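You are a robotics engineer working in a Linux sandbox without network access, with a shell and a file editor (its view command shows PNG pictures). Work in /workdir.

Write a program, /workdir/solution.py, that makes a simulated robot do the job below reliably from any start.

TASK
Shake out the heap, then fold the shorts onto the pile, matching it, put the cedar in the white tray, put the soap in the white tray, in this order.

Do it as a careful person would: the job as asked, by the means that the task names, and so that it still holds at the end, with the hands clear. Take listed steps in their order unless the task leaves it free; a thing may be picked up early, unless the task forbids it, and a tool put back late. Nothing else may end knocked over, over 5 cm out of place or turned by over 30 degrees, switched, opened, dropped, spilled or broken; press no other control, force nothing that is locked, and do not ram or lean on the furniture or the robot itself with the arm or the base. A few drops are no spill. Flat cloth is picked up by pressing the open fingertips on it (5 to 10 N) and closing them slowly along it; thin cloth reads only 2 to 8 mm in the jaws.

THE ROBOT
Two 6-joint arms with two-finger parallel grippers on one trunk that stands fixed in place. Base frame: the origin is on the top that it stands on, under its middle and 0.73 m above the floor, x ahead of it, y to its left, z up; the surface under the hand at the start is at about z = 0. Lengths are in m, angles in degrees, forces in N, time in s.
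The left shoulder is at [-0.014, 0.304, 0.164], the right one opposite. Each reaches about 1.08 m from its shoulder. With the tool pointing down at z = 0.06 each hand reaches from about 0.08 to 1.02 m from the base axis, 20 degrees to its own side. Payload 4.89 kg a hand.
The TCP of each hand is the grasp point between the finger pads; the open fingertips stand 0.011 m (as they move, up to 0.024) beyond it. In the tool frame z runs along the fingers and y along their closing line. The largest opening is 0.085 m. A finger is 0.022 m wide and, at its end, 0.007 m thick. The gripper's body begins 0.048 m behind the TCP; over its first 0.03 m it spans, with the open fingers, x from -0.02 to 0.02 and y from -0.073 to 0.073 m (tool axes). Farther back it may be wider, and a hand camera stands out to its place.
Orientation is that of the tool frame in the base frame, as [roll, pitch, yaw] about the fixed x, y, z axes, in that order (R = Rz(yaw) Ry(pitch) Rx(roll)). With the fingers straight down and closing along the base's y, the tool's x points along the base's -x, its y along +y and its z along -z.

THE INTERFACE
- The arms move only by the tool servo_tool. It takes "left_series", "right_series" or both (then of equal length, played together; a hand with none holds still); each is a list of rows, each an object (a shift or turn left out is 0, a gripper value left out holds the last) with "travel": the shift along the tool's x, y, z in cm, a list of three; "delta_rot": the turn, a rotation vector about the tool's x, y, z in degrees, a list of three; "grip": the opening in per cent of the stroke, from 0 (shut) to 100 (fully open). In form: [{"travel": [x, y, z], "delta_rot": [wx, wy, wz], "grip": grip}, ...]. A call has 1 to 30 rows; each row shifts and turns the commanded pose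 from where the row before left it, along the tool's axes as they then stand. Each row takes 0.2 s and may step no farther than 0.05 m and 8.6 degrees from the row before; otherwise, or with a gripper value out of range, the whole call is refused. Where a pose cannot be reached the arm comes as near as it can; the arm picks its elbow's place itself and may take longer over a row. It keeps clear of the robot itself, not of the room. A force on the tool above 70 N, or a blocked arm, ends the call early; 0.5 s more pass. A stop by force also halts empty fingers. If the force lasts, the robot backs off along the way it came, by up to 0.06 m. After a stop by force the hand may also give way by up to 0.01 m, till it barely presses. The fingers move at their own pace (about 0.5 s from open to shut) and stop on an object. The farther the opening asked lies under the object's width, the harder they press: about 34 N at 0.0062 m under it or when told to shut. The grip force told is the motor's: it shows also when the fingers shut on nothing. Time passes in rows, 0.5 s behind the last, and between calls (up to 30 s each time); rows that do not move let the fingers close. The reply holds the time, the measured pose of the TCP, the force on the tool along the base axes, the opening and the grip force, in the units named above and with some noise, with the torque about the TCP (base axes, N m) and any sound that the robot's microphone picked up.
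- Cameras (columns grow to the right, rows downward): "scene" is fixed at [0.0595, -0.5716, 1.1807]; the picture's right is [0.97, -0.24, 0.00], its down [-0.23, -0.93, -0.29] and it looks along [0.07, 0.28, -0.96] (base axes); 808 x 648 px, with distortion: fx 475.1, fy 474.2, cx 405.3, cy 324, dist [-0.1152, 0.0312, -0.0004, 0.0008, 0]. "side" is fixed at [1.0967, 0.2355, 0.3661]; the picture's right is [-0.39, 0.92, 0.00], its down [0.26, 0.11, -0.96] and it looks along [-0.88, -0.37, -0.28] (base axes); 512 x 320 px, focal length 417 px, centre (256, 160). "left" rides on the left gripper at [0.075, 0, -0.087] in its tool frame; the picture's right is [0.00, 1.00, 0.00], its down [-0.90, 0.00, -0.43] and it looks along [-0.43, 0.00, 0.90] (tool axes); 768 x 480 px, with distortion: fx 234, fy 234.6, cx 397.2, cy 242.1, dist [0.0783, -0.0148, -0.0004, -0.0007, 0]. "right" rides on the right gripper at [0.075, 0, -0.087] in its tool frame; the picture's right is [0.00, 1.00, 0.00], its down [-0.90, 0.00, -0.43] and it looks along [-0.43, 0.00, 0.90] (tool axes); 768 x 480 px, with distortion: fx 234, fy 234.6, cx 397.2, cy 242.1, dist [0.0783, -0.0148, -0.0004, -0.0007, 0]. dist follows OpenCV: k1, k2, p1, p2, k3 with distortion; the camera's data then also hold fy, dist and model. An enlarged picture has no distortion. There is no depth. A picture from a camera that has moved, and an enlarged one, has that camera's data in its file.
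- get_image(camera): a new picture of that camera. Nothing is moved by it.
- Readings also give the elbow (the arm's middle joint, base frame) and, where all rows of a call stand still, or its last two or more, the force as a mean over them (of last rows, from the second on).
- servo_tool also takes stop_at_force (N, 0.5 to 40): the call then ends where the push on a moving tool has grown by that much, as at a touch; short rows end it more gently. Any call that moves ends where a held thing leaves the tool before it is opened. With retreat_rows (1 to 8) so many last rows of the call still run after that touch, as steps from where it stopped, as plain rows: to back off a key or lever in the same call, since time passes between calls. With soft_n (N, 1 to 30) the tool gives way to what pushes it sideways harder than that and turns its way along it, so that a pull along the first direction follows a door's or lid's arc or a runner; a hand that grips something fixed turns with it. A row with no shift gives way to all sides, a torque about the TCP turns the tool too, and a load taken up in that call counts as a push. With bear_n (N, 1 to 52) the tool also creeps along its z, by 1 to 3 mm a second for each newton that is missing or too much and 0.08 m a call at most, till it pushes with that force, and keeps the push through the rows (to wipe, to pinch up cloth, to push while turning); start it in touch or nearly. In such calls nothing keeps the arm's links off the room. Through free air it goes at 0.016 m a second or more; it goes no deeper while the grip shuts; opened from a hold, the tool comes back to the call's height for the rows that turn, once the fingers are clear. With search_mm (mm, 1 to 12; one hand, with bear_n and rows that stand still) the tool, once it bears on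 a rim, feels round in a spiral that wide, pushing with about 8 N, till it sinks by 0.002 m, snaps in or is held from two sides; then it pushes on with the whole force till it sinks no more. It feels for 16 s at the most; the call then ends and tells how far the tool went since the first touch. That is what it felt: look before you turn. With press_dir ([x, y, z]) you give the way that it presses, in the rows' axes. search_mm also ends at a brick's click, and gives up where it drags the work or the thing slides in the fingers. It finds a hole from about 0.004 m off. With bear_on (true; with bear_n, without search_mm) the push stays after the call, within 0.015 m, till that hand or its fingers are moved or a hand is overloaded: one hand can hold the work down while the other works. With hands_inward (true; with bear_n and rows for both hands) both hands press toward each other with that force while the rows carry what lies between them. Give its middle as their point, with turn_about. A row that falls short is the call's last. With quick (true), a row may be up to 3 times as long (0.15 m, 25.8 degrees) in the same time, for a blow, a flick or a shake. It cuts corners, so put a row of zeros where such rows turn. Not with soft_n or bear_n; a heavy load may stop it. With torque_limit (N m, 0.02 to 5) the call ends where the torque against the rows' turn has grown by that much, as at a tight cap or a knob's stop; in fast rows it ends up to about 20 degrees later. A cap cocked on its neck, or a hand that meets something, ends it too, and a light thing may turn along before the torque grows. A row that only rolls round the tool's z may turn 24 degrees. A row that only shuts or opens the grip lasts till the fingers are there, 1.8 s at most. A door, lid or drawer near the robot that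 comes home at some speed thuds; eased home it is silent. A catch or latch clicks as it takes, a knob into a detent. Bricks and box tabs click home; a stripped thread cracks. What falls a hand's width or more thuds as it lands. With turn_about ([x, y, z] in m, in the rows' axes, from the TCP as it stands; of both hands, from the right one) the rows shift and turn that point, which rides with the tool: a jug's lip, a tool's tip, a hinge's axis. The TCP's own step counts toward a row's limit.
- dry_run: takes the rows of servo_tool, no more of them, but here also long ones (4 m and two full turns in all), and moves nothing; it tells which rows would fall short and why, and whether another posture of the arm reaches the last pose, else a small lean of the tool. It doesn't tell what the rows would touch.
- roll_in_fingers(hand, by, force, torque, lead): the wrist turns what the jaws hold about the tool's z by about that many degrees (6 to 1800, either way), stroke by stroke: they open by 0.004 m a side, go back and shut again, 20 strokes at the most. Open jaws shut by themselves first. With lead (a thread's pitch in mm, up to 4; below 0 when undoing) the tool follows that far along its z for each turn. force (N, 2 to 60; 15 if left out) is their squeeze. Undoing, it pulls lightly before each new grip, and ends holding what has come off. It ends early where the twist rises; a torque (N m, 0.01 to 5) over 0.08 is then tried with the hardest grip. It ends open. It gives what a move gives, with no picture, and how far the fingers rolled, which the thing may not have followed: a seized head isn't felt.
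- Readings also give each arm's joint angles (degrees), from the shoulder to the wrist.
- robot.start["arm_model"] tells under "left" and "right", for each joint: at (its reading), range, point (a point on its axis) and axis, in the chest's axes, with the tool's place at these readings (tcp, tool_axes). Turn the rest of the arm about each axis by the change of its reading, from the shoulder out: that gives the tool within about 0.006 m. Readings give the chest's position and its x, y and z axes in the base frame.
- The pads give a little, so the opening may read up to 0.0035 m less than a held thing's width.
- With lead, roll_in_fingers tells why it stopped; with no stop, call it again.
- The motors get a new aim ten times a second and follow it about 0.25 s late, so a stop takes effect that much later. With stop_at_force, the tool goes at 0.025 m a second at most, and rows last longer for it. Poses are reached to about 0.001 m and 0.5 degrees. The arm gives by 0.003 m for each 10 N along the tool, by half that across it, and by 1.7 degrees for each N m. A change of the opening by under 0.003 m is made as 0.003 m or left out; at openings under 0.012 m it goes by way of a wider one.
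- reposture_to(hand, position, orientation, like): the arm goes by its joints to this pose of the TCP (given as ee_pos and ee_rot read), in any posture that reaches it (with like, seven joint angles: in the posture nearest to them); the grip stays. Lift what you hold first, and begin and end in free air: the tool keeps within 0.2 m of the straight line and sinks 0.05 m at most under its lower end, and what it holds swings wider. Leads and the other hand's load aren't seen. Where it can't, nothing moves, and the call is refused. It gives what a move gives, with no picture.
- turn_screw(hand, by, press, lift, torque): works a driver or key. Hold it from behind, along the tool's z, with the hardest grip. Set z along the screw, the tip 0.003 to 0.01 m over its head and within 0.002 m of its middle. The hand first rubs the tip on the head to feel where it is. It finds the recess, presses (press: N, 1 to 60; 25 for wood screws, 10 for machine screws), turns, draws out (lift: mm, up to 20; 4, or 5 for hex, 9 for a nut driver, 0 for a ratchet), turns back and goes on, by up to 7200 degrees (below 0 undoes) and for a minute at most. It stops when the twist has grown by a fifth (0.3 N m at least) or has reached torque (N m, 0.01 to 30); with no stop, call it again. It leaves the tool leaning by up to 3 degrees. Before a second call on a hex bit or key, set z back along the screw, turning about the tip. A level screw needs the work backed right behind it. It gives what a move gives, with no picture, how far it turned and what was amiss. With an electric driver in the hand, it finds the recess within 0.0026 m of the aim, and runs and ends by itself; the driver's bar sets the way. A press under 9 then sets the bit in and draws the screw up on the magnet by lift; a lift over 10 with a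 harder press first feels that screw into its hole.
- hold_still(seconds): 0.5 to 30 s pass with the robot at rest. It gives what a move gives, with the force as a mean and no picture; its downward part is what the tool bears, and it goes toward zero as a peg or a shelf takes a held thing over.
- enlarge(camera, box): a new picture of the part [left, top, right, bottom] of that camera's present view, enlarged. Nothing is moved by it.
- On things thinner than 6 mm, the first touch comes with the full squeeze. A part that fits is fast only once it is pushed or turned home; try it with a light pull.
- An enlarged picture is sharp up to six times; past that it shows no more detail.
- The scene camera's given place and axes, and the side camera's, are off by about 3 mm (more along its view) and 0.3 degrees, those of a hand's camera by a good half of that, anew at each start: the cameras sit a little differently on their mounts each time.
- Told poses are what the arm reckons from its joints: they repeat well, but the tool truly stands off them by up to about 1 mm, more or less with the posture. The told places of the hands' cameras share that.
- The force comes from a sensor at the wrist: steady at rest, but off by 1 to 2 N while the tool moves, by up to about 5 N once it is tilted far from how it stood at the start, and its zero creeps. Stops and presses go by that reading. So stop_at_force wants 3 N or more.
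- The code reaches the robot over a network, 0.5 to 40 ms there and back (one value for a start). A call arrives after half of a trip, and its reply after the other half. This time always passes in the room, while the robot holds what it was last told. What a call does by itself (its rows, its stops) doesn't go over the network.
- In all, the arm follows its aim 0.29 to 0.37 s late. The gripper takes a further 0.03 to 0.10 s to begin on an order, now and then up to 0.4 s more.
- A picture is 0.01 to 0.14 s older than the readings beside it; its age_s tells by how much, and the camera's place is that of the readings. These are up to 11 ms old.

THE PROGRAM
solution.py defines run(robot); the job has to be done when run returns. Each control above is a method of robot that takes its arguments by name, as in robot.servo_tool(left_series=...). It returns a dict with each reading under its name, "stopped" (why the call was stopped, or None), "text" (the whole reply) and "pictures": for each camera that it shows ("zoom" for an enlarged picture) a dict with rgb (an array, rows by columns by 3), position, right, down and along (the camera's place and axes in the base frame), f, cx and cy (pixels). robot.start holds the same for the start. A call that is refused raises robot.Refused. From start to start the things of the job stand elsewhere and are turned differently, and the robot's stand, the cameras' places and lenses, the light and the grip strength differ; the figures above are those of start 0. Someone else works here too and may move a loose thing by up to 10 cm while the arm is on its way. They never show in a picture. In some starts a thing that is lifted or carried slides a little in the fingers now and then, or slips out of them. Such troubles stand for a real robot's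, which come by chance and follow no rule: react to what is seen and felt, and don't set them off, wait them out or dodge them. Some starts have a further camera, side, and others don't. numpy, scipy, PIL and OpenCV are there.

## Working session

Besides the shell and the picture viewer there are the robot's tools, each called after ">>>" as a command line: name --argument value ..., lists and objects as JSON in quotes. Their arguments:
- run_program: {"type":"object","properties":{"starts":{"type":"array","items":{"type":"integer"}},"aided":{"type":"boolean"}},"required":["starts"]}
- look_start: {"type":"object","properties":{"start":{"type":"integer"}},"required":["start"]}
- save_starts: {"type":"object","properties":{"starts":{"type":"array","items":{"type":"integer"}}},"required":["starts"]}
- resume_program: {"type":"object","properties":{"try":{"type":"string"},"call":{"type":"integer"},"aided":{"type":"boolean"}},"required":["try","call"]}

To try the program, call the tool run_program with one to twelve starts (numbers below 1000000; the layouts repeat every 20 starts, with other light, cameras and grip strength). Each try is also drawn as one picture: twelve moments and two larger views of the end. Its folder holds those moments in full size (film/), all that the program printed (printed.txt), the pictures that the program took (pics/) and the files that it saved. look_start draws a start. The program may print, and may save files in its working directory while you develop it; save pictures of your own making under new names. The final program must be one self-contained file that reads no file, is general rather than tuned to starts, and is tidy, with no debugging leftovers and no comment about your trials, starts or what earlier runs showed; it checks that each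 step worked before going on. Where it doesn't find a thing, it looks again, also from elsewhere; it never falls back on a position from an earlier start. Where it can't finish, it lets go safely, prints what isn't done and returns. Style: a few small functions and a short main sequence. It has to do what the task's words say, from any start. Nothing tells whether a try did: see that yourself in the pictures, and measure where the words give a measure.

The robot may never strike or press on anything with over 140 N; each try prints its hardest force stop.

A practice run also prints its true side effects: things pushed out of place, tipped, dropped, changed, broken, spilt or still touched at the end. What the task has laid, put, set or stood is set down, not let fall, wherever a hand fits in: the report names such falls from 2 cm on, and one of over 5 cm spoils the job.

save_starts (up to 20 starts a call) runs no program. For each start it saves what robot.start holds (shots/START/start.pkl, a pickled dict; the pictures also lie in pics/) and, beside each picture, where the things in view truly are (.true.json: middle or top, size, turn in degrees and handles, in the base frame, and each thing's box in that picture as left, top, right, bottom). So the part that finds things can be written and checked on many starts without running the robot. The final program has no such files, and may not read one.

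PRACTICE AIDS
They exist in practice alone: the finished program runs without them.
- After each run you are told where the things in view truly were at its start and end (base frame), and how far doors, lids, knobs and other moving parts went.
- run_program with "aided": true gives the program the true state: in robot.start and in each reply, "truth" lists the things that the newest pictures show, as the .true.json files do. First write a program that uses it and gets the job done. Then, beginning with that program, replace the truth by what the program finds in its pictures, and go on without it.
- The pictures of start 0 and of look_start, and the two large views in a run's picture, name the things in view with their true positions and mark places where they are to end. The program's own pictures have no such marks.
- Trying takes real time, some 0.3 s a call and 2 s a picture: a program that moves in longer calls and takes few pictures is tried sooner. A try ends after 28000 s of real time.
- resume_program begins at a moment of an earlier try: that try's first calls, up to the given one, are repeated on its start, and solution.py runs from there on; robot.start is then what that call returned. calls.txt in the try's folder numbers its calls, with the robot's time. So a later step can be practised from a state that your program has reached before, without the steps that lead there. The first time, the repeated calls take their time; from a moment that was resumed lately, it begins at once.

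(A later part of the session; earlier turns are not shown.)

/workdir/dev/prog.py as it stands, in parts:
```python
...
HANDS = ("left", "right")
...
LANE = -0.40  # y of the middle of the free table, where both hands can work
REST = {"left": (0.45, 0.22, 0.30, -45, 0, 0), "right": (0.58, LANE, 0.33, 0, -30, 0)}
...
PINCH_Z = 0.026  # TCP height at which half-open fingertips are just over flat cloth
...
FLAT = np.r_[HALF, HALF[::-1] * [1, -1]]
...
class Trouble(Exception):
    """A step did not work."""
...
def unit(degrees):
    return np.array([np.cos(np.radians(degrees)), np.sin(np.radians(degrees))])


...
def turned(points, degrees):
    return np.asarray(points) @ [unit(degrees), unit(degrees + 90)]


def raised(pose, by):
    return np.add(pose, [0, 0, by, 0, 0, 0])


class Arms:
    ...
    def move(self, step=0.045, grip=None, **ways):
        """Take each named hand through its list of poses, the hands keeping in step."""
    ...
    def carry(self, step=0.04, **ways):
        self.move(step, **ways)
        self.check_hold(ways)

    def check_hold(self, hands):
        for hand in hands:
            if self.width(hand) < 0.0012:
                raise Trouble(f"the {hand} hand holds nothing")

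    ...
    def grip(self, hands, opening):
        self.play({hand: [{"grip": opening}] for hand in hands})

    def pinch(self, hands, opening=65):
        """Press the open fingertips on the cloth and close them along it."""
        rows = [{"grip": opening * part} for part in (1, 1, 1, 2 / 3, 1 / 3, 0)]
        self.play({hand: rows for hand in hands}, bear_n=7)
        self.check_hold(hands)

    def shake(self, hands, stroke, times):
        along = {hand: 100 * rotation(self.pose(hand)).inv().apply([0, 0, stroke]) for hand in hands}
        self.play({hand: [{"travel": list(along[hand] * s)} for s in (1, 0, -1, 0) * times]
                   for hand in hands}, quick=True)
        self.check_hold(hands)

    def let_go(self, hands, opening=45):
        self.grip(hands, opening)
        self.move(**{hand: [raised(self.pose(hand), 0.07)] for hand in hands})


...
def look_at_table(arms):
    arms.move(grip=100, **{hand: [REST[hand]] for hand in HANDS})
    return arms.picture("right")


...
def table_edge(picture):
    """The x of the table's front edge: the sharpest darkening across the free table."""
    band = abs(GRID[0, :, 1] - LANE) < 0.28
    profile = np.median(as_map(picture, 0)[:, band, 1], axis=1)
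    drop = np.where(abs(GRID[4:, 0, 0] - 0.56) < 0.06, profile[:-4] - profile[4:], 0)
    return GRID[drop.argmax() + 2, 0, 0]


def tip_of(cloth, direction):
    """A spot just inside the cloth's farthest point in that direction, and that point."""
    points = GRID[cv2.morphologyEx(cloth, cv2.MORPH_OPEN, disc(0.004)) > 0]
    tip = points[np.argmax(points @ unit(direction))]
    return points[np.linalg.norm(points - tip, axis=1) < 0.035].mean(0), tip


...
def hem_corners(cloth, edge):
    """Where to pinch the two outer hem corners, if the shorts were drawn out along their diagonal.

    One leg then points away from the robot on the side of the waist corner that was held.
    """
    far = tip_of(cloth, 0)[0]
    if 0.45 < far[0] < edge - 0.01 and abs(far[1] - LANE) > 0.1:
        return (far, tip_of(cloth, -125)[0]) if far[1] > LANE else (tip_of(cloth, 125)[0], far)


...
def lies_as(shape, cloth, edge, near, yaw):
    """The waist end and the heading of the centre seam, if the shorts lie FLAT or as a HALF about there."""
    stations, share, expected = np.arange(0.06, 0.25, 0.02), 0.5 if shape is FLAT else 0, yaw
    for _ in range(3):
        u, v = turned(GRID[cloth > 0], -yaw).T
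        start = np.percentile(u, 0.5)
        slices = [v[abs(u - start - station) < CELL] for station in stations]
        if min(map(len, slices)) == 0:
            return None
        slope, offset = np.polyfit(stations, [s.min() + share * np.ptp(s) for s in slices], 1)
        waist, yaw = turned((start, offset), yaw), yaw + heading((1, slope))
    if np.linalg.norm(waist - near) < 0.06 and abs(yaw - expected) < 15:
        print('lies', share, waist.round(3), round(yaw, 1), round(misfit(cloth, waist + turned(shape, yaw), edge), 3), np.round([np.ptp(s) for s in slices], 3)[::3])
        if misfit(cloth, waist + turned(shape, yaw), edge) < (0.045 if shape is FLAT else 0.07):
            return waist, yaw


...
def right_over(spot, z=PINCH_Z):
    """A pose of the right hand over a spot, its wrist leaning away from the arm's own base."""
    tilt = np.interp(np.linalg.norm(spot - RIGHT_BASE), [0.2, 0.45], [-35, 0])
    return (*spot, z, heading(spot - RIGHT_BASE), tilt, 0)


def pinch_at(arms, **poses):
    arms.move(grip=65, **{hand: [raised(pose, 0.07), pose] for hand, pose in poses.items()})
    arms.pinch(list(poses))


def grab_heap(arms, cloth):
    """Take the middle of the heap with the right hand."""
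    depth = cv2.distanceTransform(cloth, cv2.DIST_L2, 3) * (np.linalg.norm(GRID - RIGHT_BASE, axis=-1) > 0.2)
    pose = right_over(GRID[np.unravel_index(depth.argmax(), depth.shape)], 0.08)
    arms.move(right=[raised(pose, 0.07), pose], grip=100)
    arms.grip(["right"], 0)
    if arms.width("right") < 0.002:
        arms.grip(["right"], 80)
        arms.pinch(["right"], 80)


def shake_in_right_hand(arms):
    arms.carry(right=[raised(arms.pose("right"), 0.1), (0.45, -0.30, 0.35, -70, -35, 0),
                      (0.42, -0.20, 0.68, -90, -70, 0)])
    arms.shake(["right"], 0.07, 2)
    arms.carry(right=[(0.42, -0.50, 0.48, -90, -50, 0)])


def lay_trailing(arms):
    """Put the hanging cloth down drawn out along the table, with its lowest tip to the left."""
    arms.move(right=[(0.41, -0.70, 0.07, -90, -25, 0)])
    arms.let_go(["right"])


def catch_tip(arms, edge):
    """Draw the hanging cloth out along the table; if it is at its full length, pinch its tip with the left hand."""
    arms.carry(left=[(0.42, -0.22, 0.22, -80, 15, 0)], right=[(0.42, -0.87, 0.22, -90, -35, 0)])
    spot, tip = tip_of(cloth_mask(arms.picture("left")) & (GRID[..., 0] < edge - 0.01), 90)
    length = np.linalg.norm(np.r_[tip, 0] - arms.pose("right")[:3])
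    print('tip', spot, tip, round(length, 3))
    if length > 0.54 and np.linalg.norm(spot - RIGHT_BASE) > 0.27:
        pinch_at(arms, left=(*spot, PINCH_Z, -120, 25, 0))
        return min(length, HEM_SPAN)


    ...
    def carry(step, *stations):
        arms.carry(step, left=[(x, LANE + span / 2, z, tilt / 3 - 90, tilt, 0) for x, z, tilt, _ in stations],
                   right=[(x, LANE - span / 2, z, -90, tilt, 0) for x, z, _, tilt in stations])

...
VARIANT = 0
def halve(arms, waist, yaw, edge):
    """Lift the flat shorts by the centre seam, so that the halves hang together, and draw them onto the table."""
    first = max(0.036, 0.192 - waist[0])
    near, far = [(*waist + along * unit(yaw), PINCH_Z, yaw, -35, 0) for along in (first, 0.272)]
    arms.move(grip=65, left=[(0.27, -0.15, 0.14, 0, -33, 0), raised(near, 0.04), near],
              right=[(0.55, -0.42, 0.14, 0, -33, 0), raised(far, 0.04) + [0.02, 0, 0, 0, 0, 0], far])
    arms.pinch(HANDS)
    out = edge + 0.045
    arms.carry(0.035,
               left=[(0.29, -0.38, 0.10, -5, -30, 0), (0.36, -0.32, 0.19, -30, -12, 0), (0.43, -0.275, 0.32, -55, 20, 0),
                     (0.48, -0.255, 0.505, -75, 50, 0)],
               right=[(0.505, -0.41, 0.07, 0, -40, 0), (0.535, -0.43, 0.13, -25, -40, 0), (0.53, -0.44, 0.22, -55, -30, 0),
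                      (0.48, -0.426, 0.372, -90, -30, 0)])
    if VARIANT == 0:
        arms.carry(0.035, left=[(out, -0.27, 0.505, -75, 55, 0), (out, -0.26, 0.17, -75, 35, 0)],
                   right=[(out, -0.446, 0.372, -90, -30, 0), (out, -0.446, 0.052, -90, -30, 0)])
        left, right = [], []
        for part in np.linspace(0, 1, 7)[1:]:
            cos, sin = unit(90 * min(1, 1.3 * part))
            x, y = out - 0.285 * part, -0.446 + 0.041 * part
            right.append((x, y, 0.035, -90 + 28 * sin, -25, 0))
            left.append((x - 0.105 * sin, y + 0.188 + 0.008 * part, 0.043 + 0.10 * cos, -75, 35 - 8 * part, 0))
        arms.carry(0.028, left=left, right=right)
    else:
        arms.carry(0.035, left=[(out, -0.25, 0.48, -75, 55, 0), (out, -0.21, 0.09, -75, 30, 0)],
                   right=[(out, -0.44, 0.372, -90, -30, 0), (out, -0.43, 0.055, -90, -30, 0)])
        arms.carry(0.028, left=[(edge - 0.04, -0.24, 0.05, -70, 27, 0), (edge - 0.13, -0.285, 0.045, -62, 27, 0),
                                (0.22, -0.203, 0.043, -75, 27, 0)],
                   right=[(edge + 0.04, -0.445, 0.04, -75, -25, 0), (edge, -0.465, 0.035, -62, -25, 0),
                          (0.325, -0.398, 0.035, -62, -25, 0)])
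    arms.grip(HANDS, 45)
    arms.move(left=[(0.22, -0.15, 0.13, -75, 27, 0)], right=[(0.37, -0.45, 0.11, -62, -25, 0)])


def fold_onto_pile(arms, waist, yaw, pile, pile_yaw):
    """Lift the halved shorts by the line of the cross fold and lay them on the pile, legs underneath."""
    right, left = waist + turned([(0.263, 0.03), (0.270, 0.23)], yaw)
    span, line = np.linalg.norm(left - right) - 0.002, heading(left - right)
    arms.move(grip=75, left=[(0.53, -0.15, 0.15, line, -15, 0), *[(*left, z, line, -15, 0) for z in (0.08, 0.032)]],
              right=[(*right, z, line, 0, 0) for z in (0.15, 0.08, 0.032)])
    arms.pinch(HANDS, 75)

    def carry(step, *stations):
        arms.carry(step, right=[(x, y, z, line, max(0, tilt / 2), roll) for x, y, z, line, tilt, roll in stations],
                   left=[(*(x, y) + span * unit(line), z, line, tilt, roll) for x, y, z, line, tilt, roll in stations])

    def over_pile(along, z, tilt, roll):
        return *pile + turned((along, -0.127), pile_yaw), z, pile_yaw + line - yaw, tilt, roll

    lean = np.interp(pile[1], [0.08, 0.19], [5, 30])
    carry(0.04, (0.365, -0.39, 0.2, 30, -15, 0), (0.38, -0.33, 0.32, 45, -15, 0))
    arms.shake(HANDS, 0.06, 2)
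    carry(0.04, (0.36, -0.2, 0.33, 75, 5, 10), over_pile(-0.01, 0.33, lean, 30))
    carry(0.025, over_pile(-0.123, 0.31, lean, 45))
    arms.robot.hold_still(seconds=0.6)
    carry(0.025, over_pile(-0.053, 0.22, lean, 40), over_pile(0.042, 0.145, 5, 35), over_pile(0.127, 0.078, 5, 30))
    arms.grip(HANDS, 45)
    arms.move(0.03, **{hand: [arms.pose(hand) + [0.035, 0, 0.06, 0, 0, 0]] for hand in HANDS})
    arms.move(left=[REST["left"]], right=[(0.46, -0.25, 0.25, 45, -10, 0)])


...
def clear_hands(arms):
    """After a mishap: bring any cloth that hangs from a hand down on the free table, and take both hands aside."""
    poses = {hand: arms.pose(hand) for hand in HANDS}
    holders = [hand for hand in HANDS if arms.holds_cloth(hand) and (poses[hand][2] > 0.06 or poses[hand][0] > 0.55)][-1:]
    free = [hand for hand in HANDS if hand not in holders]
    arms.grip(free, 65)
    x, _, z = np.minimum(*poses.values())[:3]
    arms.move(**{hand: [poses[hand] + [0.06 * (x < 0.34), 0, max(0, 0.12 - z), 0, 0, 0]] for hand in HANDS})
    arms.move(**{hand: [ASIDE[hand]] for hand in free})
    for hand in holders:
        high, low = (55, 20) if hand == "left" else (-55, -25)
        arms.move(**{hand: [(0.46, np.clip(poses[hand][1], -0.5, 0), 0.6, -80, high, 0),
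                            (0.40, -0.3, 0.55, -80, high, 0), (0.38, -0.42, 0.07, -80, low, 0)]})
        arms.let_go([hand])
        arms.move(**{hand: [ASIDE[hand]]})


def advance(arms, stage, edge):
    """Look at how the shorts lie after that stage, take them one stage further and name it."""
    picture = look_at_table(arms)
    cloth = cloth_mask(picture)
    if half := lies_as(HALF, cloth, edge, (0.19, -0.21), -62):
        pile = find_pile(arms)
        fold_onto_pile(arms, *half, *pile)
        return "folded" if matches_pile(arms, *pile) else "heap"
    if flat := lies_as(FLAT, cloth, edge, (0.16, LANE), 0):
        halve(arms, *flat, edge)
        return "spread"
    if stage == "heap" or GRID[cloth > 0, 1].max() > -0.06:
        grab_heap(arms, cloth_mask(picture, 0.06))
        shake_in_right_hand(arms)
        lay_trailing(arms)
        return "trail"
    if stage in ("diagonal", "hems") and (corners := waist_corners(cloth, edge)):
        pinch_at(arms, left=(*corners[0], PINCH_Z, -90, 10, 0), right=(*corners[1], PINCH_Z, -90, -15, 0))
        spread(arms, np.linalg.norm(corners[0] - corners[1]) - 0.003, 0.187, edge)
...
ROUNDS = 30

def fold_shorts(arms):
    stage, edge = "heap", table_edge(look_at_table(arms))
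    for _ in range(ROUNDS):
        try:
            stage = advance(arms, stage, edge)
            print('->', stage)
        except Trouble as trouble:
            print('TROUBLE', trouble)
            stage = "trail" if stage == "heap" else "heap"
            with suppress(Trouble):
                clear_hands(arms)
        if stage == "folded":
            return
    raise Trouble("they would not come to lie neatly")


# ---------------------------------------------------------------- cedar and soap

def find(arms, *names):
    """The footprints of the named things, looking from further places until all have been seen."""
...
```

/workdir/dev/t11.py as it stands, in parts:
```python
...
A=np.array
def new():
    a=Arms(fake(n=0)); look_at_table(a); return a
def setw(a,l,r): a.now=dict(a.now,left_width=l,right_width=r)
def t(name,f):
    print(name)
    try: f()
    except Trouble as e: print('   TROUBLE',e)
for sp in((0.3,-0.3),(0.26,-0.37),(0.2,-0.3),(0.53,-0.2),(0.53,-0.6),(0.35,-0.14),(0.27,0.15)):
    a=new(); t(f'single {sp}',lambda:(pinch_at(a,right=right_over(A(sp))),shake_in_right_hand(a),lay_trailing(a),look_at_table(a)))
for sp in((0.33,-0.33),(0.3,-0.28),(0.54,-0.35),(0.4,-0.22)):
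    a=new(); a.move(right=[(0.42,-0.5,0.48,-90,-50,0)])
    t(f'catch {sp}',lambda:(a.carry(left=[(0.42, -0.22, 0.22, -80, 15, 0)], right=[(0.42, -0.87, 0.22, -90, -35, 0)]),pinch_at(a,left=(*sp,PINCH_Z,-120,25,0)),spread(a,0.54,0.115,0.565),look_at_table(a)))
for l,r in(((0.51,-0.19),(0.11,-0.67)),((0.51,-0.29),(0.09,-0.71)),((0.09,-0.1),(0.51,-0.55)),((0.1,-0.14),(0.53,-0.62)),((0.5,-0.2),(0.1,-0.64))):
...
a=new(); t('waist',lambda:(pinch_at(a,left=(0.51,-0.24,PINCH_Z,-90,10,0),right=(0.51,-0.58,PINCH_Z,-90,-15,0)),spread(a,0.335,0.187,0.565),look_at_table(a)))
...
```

View /workdir/dev/a.jpg

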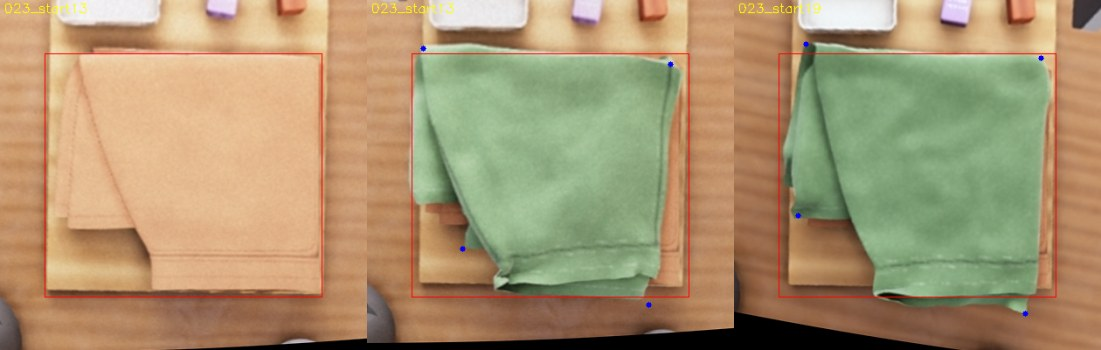

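```bash
cd /workdir/dev; cp prog.py prog_023.py; python3 - <<'E'
s=open('prog.py').read()
def rep(a,b):
    global s
    assert s.count(a)==1,(s.count(a),a); s=s.replace(a,b)
def between(a,b,new):
    global s
    i=s.index(a); j=s.index(b,i); s=s[:i]+new+s[j:]
rep('''    far = tip_of(cloth, 0)[0]
    if 0.45 < far[0] < edge - 0.01 and abs(far[1] - LANE) > 0.1:
        return (far, tip_of(cloth, -125)[0]) if far[1] > LANE else (tip_of(cloth, 125)[0], far)
''','''    far, left, right = (tip_of(cloth, direction)[0] for direction in (0, 125, -125))
    if 0.45 < far[0] < edge - 0.01 and abs(far[1] - LANE) > 0.1 and max(left[0], right[0]) < 0.18:
        return (far, right) if far[1] > LANE else (left, far)
''')
rep('''        arms.grip(["right"], 80)
        arms.pinch(["right"], 80)
''','''        arms.move(right=[pose, raised(pose, -0.015)], grip=80)
        arms.pinch(["right"], 80)
''')
between('def shake_in_right_hand','def catch_tip','''def shake_in_right_hand(arms):
    pose = arms.pose("right")
    arms.carry(right=[raised(pose, 0.34 if pose[1] > -0.1 else 0.1), (0.45, -0.30, 0.42, -70, -40, 0),
                      (0.42, -0.20, 0.68, -90, -70, 0)])
    arms.shake(["right"], 0.07, 2)


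def lay_trailing(arms):
    """Put the hanging cloth down drawn out along the table, with its lowest tip to the left."""
    arms.move(0.04, left=[REST["left"]] * 3,
              right=[(0.42, -0.24, 0.62, -90, -65, 0), (0.42, -0.38, 0.38, -90, -45, 0), (0.41, -0.65, 0.07, -90, -25, 0)])
    arms.let_go(["right"])


''')
rep('''    arms.carry(left=[(0.42, -0.22, 0.22, -80, 15, 0)], right=[(0.42, -0.87, 0.22, -90, -35, 0)])
''','''    arms.move(0.04, left=[REST["left"], (0.42, -0.22, 0.22, -80, 15, 0)],
              right=[(0.42, -0.50, 0.48, -90, -50, 0), (0.42, -0.87, 0.22, -90, -35, 0)])
    arms.check_hold(["right"])
''')
between('    arms.carry(0.035,\n               left=[(0.29','    arms.grip(HANDS, 45)\n    arms.move(left=[(0.22, -0.15','''    arms.carry(0.035,
               left=[(0.29, -0.38, 0.10, -5, -30, 0), (0.36, -0.32, 0.19, -30, -12, 0), (0.43, -0.28, 0.33, -55, 15, 0),
                     (0.46, -0.30, 0.575, -75, 50, 0)],
               right=[(0.505, -0.41, 0.07, 0, -40, 0), (0.535, -0.43, 0.13, -25, -40, 0), (0.53, -0.44, 0.22, -55, -30, 0),
                      (0.48, -0.40, 0.38, -90, -35, 0)])
    arms.shake(HANDS, 0.05, 2)
    if VARIANT == 0:
        arms.carry(0.035, left=[(out, -0.295, 0.535, -75, 58, 0), (out, -0.295, 0.218, -75, 38, 0)],
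                   right=[(out, -0.446, 0.37, -90, -30, 0), (out, -0.446, 0.052, -90, -30, 0)])
        left, right = [], []
        for part in np.linspace(0, 1, 7)[1:]:
            cos, sin = unit(90 * min(1, 1.15 * part))
            x, y = out - 0.285 * part, -0.446 + 0.041 * part
            right.append((x, y, 0.035, -90 + 28 * sin, -25, 0))
            left.append((x - 0.107 * sin, y + 0.16 + 0.04 * sin, 0.043 + 0.15 * cos, -75, 38 - 11 * part, 0))
        arms.carry(0.028, left=left, right=right)
    else:
        arms.carry(0.035, left=[(out, -0.28, 0.52, -75, 57, 0), (out, -0.21, 0.11, -75, 30, 0)],
                   right=[(out, -0.44, 0.372, -90, -30, 0), (out, -0.425, 0.055, -90, -30, 0)])
        arms.carry(0.028, left=[(edge - 0.04, -0.24, 0.05, -70, 27, 0), (edge - 0.13, -0.285, 0.045, -62, 27, 0),
                                (0.22, -0.2, 0.043, -75, 27, 0)],
                   right=[(edge + 0.04, -0.445, 0.04, -75, -25, 0), (edge, -0.465, 0.035, -62, -25, 0),
                          (0.325, -0.396, 0.035, -62, -25, 0)])
''')
rep("[(0.263, 0.03), (0.270, 0.23)]","[(0.241, 0.03), (0.253, 0.241)]")
rep("turned((along, -0.127), pile_yaw), z, pile_yaw + line - yaw, tilt, roll","turned((along, -0.139), pile_yaw), z, pile_yaw + line - yaw + 1.5, tilt, roll")
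rep("carry(0.025, over_pile(-0.123, 0.31, lean, 45))","carry(0.025, over_pile(-0.115, 0.30, lean, 45))")
rep("over_pile(-0.053, 0.22, lean, 40), over_pile(0.042, 0.145, 5, 35), over_pile(0.127, 0.078, 5, 30)","over_pile(-0.048, 0.212, lean, 40), over_pile(0.042, 0.142, 5, 35), over_pile(0.125, 0.078, 5, 30)")
rep("poses[hand][0] > 0.55)","poses[hand][0] > 0.58)")
rep('''        halve(arms, *flat, edge)
        return "spread"''','''        halve(arms, *flat, edge)
        return "heap"''')
rep("(0.045 if shape is FLAT else 0.07)","(0.045 if shape is FLAT else 0.11)")
between('def fold_shorts','# ---------------------------------------------------------------- cedar','''def fold_shorts(arms):
    stage, edge, mishaps = "heap", table_edge(look_at_table(arms)), 0
    for _ in range(ROUNDS):
        try:
            stage, mishaps = advance(arms, stage, edge), 0
            print('->', stage)
        except Trouble as trouble:
            print('TROUBLE', trouble)
            mishaps += 1
            if mishaps > 1:
                stage = "trail" if stage == "heap" else "heap"
            with suppress(Trouble):
                clear_hands(arms)
        if stage == "folded":
            return
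    raise Trouble("they would not come to lie neatly")


''')
open('prog.py','w').write(s)
s=open('t11.py').read()
rep("a=new(); a.move(right=[(0.42,-0.5,0.48,-90,-50,0)])","a=new(); a.move(right=[(0.42,-0.5,0.48,-90,-50,0),(0.42, -0.20, 0.68, -90, -70, 0)])")
rep("(a.carry(left=[(0.42, -0.22, 0.22, -80, 15, 0)], right=[(0.42, -0.87, 0.22, -90, -35, 0)]),","(catch(a),")
rep("def t(name,f):","""def catch(a): a.move(0.04, left=[REST["left"], (0.42, -0.22, 0.22, -80, 15, 0)],right=[(0.42, -0.50, 0.48, -90, -50, 0), (0.42, -0.87, 0.22, -90, -35, 0)])
def t(name,f):""")
rep("shake_in_right_hand(a),lay_trailing(a),","shake_in_right_hand(a),catch(a),lay_trailing(a),")
rep("(0.27,0.15)):","(0.27,0.15),(0.2,0.2),(0.35,0.05)):")
rep("pinch_at(a,right=right_over(A(sp)))","pinch_at(a,right=right_over(A(sp),0.08 if sp[1]>0 else PINCH_Z))")
open('t11.py','w').write(s)
E
python3 t11.py | grep -B1 -E "WARN|TROUBLE|setup|Error"
```

```text
single (0.27, 0.15)
WARN 5 {'between': (0.023, 'w2', 'w2', 5)}
--
catch (0.4, -0.22)
WARN 5 {'left board': (0.013, 7)}
WARN 6 {'left board': (0.013, 1)}
```

```bash
cd /workdir; ls; cat solution.py; wc -l dev/prog.py; sed -n 1,330p dev/prog.py
```

```text
dev
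pics
runs
shots
solution.py
start0
import sys; sys.path.insert(0,'/workdir/dev')
import prog, wrap
def run(robot):
    prog.ROUNDS=11
    prog.VARIANT=int(robot.start['left_ee_pos'][0]>0.52 or robot.start['left_ee_pos'][2]>0.36)
    print('variant',prog.VARIANT)
    log=wrap.Log(robot); log.watch=('halve','fold_onto_pile')
    prog.run(log)
567 dev/prog.py
"""Shake out the shorts, fold them onto the pile, then put the cedar and the soap in the tray."""
from contextlib import suppress

import cv2
import numpy as np
from scipy.spatial.transform import Rotation

HANDS = ("left", "right")
DOWN = Rotation.from_euler("xyz", [180, 0, 180], degrees=True)
RIGHT_BASE = np.array([0.06, -0.42])
LANE = -0.40  # y of the middle of the free table, where both hands can work
REST = {"left": (0.45, 0.22, 0.30, -45, 0, 0), "right": (0.58, LANE, 0.33, 0, -30, 0)}
ASIDE = {"left": (0.45, 0.30, 0.30, -45, 0, 0), "right": (0.45, -0.70, 0.30, -60, -25, 0)}
HEM_SPAN = 0.56  # how far apart the hands hold two opposite corners
PINCH_Z = 0.026  # TCP height at which half-open fingertips are just over flat cloth

# Half of the flat shorts: x from the waist toward the hems, y out from the centre seam.
HALF = np.array([(0, 0), (0, 0.187), (0.04, 0.187), (0.13, 0.229), (0.22, 0.255), (0.45, 0.303),
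                 (0.465, 0.045), (0.31, 0.017), (0.288, 0)])
FLAT = np.r_[HALF, HALF[::-1] * [1, -1]]
# A folded pair about its middle: x from the waistband toward the cross fold, y to the left.
FOLDED = np.array([(-0.133, -0.156), (0.133, -0.156), (0.136, 0.117), (-0.061, 0.130), (-0.061, 0.054),
                   (-0.091, 0.036), (-0.133, 0.036)])


class Trouble(Exception):
    """A step did not work."""


# ---------------------------------------------------------------- moving
# A pose is (x, y, z, yaw, tilt, roll). With all angles 0 the fingers point down and close
# along y; tilt swings their tips toward the heading yaw, roll swings them to its left.

def rotation(pose):
    return Rotation.from_euler("ZYX", [pose[3], -pose[4], pose[5]], degrees=True) * DOWN


def unit(degrees):
    return np.array([np.cos(np.radians(degrees)), np.sin(np.radians(degrees))])


def heading(vector):
    return np.degrees(np.arctan2(vector[1], vector[0]))


def turned(points, degrees):
    return np.asarray(points) @ [unit(degrees), unit(degrees + 90)]


def raised(pose, by):
    return np.add(pose, [0, 0, by, 0, 0, 0])


class Arms:
    def __init__(self, robot):
        self.robot, self.now = robot, robot.start

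    def pose(self, hand):
        turn = Rotation.from_euler("xyz", self.now[hand + "_ee_rot"], degrees=True) * DOWN.inv()
        return np.r_[self.now[hand + "_ee_pos"], turn.as_euler("ZYX", degrees=True) * [1, -1, 1]]

    def width(self, hand):
        return self.now[hand + "_width"]

    def holds_cloth(self, hand):
        return 0.0012 < self.width(hand) < 0.03

    def picture(self, hand):
        return self.robot.get_image(camera=hand)["pictures"][hand]

    def play(self, rows, **options):
        try:
            self.now = self.robot.servo_tool(**{hand + "_series": r for hand, r in rows.items()}, **options)
        except self.robot.Refused as refusal:
            raise Trouble(refusal)
        if self.now["stopped"] and "stop_at_force" not in options:
            raise Trouble(self.now["stopped"])

    def move(self, step=0.045, grip=None, **ways):
        """Take each named hand through its list of poses, the hands keeping in step."""
        ways = {hand: np.array([self.pose(hand), *way], float) for hand, way in ways.items()}
        rows = {hand: [] for hand in ways}
        for legs in zip(*[zip(way, way[1:]) for way in ways.values()]):
            changes = [abs(b - a) for a, b in legs]
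            count = 1 + int(max(max(np.linalg.norm(c[:3]) / step, np.hypot(c[3] + c[5], c[4]) / 8) for c in changes))
            for hand, (a, b) in zip(ways, legs):
                poses = np.linspace(a, b, count + 1)
                rows[hand] += [{"travel": list(100 * rotation(p).inv().apply((q - p)[:3])),
                                "delta_rot": list((rotation(p).inv() * rotation(q)).as_rotvec(degrees=True))}
                               for p, q in zip(poses, poses[1:])]
        for hand in ways if grip is not None else ():
            rows[hand][0]["grip"] = grip
        for first in range(0, max(map(len, rows.values())), 30):
            self.play({hand: r[first:first + 30] for hand, r in rows.items()})
        for hand, way in ways.items():
            if np.linalg.norm((self.pose(hand) - way[-1])[:3]) > 0.02:
                raise Trouble(f"the {hand} hand did not get there")

    def carry(self, step=0.04, **ways):
        self.move(step, **ways)
        self.check_hold(ways)

    def check_hold(self, hands):
        for hand in hands:
            if self.width(hand) < 0.0012:
                raise Trouble(f"the {hand} hand holds nothing")

    def touch_down(self, hand, depth):
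        """Lower a hand that points down until it meets something; gives the height it got to."""
        self.play({hand: [{"travel": [0, 0, 10 * depth]}] * 10}, stop_at_force=4)
        return self.pose(hand)[2]

    def grip(self, hands, opening):
        self.play({hand: [{"grip": opening}] for hand in hands})

    def pinch(self, hands, opening=65):
        """Press the open fingertips on the cloth and close them along it."""
        rows = [{"grip": opening * part} for part in (1, 1, 1, 2 / 3, 1 / 3, 0)]
        self.play({hand: rows for hand in hands}, bear_n=7)
        self.check_hold(hands)

    def shake(self, hands, stroke, times):
        along = {hand: 100 * rotation(self.pose(hand)).inv().apply([0, 0, stroke]) for hand in hands}
        self.play({hand: [{"travel": list(along[hand] * s)} for s in (1, 0, -1, 0) * times]
                   for hand in hands}, quick=True)
        self.check_hold(hands)

    def let_go(self, hands, opening=45):
        self.grip(hands, opening)
        self.move(**{hand: [raised(self.pose(hand), 0.07)] for hand in hands})


# ---------------------------------------------------------------- seeing
# A map is a picture redrawn as the level plane at some height: rows run along x, columns along y.

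CELL = 0.001
ORIGIN = np.array([0.0, -0.86])
GRID = (ORIGIN + CELL * np.moveaxis(np.mgrid[:660, :1360], 0, -1)).astype(np.float32)


def cells(points):
    return np.int32(np.round((points - ORIGIN) / CELL))


def as_map(picture, z, blur=1.4):
    rays = np.dstack([GRID, np.full(GRID.shape[:2], z)]) - picture["position"]
    depth = np.maximum(rays @ picture["along"], 1e-6)
    x, y = rays @ picture["right"] / depth, rays @ picture["down"] / depth
    k1, k2, p1, p2, k3 = picture["dist"]
    r2 = x * x + y * y
    gain = 1 + r2 * (k1 + r2 * (k2 + r2 * k3))
    u = picture["f"] * (x * gain + 2 * p1 * x * y + p2 * (r2 + 2 * x * x)) + picture["cx"]
    v = picture["fy"] * (y * gain + p1 * (r2 + 2 * y * y) + 2 * p2 * x * y) + picture["cy"]
    image = cv2.remap(np.float32(picture["rgb"]), np.float32(np.where(r2 < 4, u, -9)), np.float32(v), cv2.INTER_LINEAR)
    return cv2.GaussianBlur(image, (0, 0), blur)


def disc(radius):
    return cv2.getStructuringElement(cv2.MORPH_ELLIPSE, (2 * round(radius / CELL) + 1,) * 2)


def cloth_mask(picture, z=0.006):
    """The largest green patch of the map, with the pale sheen along its rims."""
    r, g, b = cv2.split(as_map(picture, z))
    green = cv2.morphologyEx(np.uint8((g - r > 0.04 * g + 2) & (g - b > 0.025 * g + 2)), cv2.MORPH_OPEN, disc(0.004))
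    pale = (g - r > -0.04 * g) & (g - b > -0.02 * g) & (g > 60)
    mask = cv2.morphologyEx(green | cv2.dilate(green, disc(0.012)) & pale, cv2.MORPH_CLOSE, disc(0.004))
    outline = max(cv2.findContours(mask, cv2.RETR_EXTERNAL, cv2.CHAIN_APPROX_NONE)[0], key=cv2.contourArea, default=None)
    if outline is None or cv2.contourArea(outline) * CELL ** 2 < 0.002:
        raise Trouble("the shorts are not in view")
    return cv2.drawContours(np.zeros_like(mask), [outline], 0, 1, cv2.FILLED)


def look_at_table(arms):
    arms.move(grip=100, **{hand: [REST[hand]] for hand in HANDS})
    return arms.picture("right")


def look_at_pile(arms, y=0.13):
    arms.move(left=[(0.36, y, 0.34, 0, -12, 0)], grip=100)
    return arms.picture("left")


def table_edge(picture):
    """The x of the table's front edge: the sharpest darkening across the free table."""
    band = abs(GRID[0, :, 1] - LANE) < 0.28
    profile = np.median(as_map(picture, 0)[:, band, 1], axis=1)
    drop = np.where(abs(GRID[4:, 0, 0] - 0.56) < 0.06, profile[:-4] - profile[4:], 0)
    return GRID[drop.argmax() + 2, 0, 0]


def tip_of(cloth, direction):
    """A spot just inside the cloth's farthest point in that direction, and that point."""
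    points = GRID[cv2.morphologyEx(cloth, cv2.MORPH_OPEN, disc(0.004)) > 0]
    tip = points[np.argmax(points @ unit(direction))]
    return points[np.linalg.norm(points - tip, axis=1) < 0.035].mean(0), tip


def waist_corners(cloth, edge):
    """Where to pinch the two waist corners, if the waistband lies straight along the far side."""
    left, right = tip_of(cloth, 40)[1], tip_of(cloth, -40)[1]
    length, yaw = np.linalg.norm(left - right), heading(left - right) - 90
    beyond = ((GRID[cloth > 0] - right) @ unit(yaw)).max()
    filled = cloth[tuple(cells(np.linspace(right, left, 30)[2:-2] - 0.025 * unit(yaw)).T)].all()
    print('waist', left, right, round(length, 3), round(beyond, 3), filled)
    if 0.32 < length < 0.41 and abs(yaw) < 25 and beyond < 0.025 and filled and 0.40 < left[0] < edge + 0.02:
        return left - turned((0.022, 0.014), yaw), right - turned((0.022, -0.014), yaw)


def hem_corners(cloth, edge):
    """Where to pinch the two outer hem corners, if the shorts were drawn out along their diagonal.

    One leg then points away from the robot on the side of the waist corner that was held.
    """
    far, left, right = (tip_of(cloth, direction)[0] for direction in (0, 125, -125))
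    if 0.45 < far[0] < edge - 0.01 and abs(far[1] - LANE) > 0.1 and max(left[0], right[0]) < 0.18:
        return (far, right) if far[1] > LANE else (left, far)


def misfit(cloth, outline, edge):
    """The thickness of the largest piece by which the cloth on the table differs from an outline."""
    model = cv2.fillPoly(np.zeros_like(cloth), [cells(outline)[:, ::-1].copy()], 1)
    return 2 * CELL * cv2.distanceTransform((cloth ^ model) & (GRID[..., 0] < edge - 0.02), cv2.DIST_L2, 3).max()


def lies_as(shape, cloth, edge, near, yaw):
    """The waist end and the heading of the centre seam, if the shorts lie FLAT or as a HALF about there."""
    stations, share, expected = np.arange(0.06, 0.25, 0.02), 0.5 if shape is FLAT else 0, yaw
    for _ in range(3):
        u, v = turned(GRID[cloth > 0], -yaw).T
        start = np.percentile(u, 0.5)
        slices = [v[abs(u - start - station) < CELL] for station in stations]
        if min(map(len, slices)) == 0:
            return None
        slope, offset = np.polyfit(stations, [s.min() + share * np.ptp(s) for s in slices], 1)
        waist, yaw = turned((start, offset), yaw), yaw + heading((1, slope))
    if np.linalg.norm(waist - near) < 0.06 and abs(yaw - expected) < 15:
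        print('lies', share, waist.round(3), round(yaw, 1), round(misfit(cloth, waist + turned(shape, yaw), edge), 3), np.round([np.ptp(s) for s in slices], 3)[::3])
        if misfit(cloth, waist + turned(shape, yaw), edge) < (0.045 if shape is FLAT else 0.11):
            return waist, yaw


def pile_pose(picture):
    """The middle and heading of the top of the pile: where its outline best follows the picture's edges."""
    slopes = np.gradient(as_map(picture, 0.034), axis=(0, 1))
    corner, rows, columns = np.array([0.19, -0.03]), 160, 310
    fits = []
    for yaw in range(-20, 21):
        score, outline = np.zeros((rows, columns), np.float32), corner + turned(FOLDED, yaw)
        for a, b in zip(outline, np.roll(outline, 1, axis=0)):
            nx, ny = np.float32(unit(heading(b - a) + 90))
            sharpness = np.sqrt(cv2.transform(abs(nx * slopes[0] + ny * slopes[1]), np.ones((1, 3))))
            for row, column in cells(np.linspace(a, b, 2 + int(np.linalg.norm(b - a) / 0.008))):
                score += sharpness[row:row + rows, column:column + columns]
        fits.append((score.max() / np.median(score), yaw, np.unravel_index(score.argmax(), score.shape)))
    contrast, yaw, cell = max(fits)
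    print('pile', (corner + CELL * np.array(cell)).round(3), yaw, round(contrast, 2))
    if contrast > 1.8:
        return corner + CELL * np.array(cell), yaw


THINGS = {  # the tone in which it stands out; its width and length; the heights of its foot and top
    "cedar": (lambda r, g, b: 255 * (r - g) / np.maximum(r - b, 90), (0.030, 0.036), (0.012, 0.032)),
    "soap": (lambda r, g, b: 2 * (b - g) + 170, (0.034, 0.044), (0.012, 0.028)),
    "tray": (lambda r, g, b: np.minimum(b - r, 2 * (b - g)) + 200, (0.068, 0.120), (0.016, 0.026)),
}


def footprint(picture, name):
    """The middle of a thing and the heading of its sides nearest to x, or None if it is not in view.

    Maps at its foot and its top overlap in its footprint, which keeps its size over many thresholds.
    """
    tone_of, size, heights = THINGS[name]
    tone = np.min([tone_of(*cv2.split(as_map(picture, z))) for z in heights], axis=0)
    fits = []
    for level in range(60, 255, 2):
        mask = cv2.morphologyEx(np.uint8(tone > level), cv2.MORPH_OPEN, disc(0.001))
        for outline in cv2.findContours(mask, cv2.RETR_LIST, cv2.CHAIN_APPROX_SIMPLE)[0]:
            (column, row), sides, angle = cv2.minAreaRect(outline)
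            x, y = ORIGIN + CELL * np.array([row, column])
            if (x < 0.57 and y < 0.42 and np.allclose(np.sort(sides) * CELL, size, rtol=0.05, atol=0.008)
                    and -cv2.contourArea(outline, oriented=True) > 0.6 * np.prod(sides)):
                fits.append([x, y, (45 - angle) % 90 - 45])
    fits = np.reshape(fits, (-1, 3))
    same = max((fits[np.linalg.norm(fits[:, :2] - fit[:2], axis=1) < 0.008] for fit in fits), key=len, default=[])
    print(name, len(same), len(fits) - len(same), np.median(same, 0).round(3) if len(same) else '')
    if len(same) >= 4:
        return np.median(same[:, :2], axis=0), np.median(same[:, 2])


# ---------------------------------------------------------------- shaking out

def right_over(spot, z=PINCH_Z):
    """A pose of the right hand over a spot, its wrist leaning away from the arm's own base."""
    tilt = np.interp(np.linalg.norm(spot - RIGHT_BASE), [0.2, 0.45], [-35, 0])
    return (*spot, z, heading(spot - RIGHT_BASE), tilt, 0)


def pinch_at(arms, **poses):
    arms.move(grip=65, **{hand: [raised(pose, 0.07), pose] for hand, pose in poses.items()})
    arms.pinch(list(poses))


def grab_heap(arms, cloth):
    """Take the middle of the heap with the right hand."""
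    depth = cv2.distanceTransform(cloth, cv2.DIST_L2, 3) * (np.linalg.norm(GRID - RIGHT_BASE, axis=-1) > 0.2)
    pose = right_over(GRID[np.unravel_index(depth.argmax(), depth.shape)], 0.08)
    arms.move(right=[raised(pose, 0.07), pose], grip=100)
    arms.grip(["right"], 0)
    if arms.width("right") < 0.002:
        arms.move(right=[pose, raised(pose, -0.015)], grip=80)
        arms.pinch(["right"], 80)


def shake_in_right_hand(arms):
    pose = arms.pose("right")
    arms.carry(right=[raised(pose, 0.34 if pose[1] > -0.1 else 0.1), (0.45, -0.30, 0.42, -70, -40, 0),
                      (0.42, -0.20, 0.68, -90, -70, 0)])
    arms.shake(["right"], 0.07, 2)


def lay_trailing(arms):
    """Put the hanging cloth down drawn out along the table, with its lowest tip to the left."""
    arms.move(0.04, left=[REST["left"]] * 3,
              right=[(0.42, -0.24, 0.62, -90, -65, 0), (0.42, -0.38, 0.38, -90, -45, 0), (0.41, -0.65, 0.07, -90, -25, 0)])
    arms.let_go(["right"])


def catch_tip(arms, edge):
```

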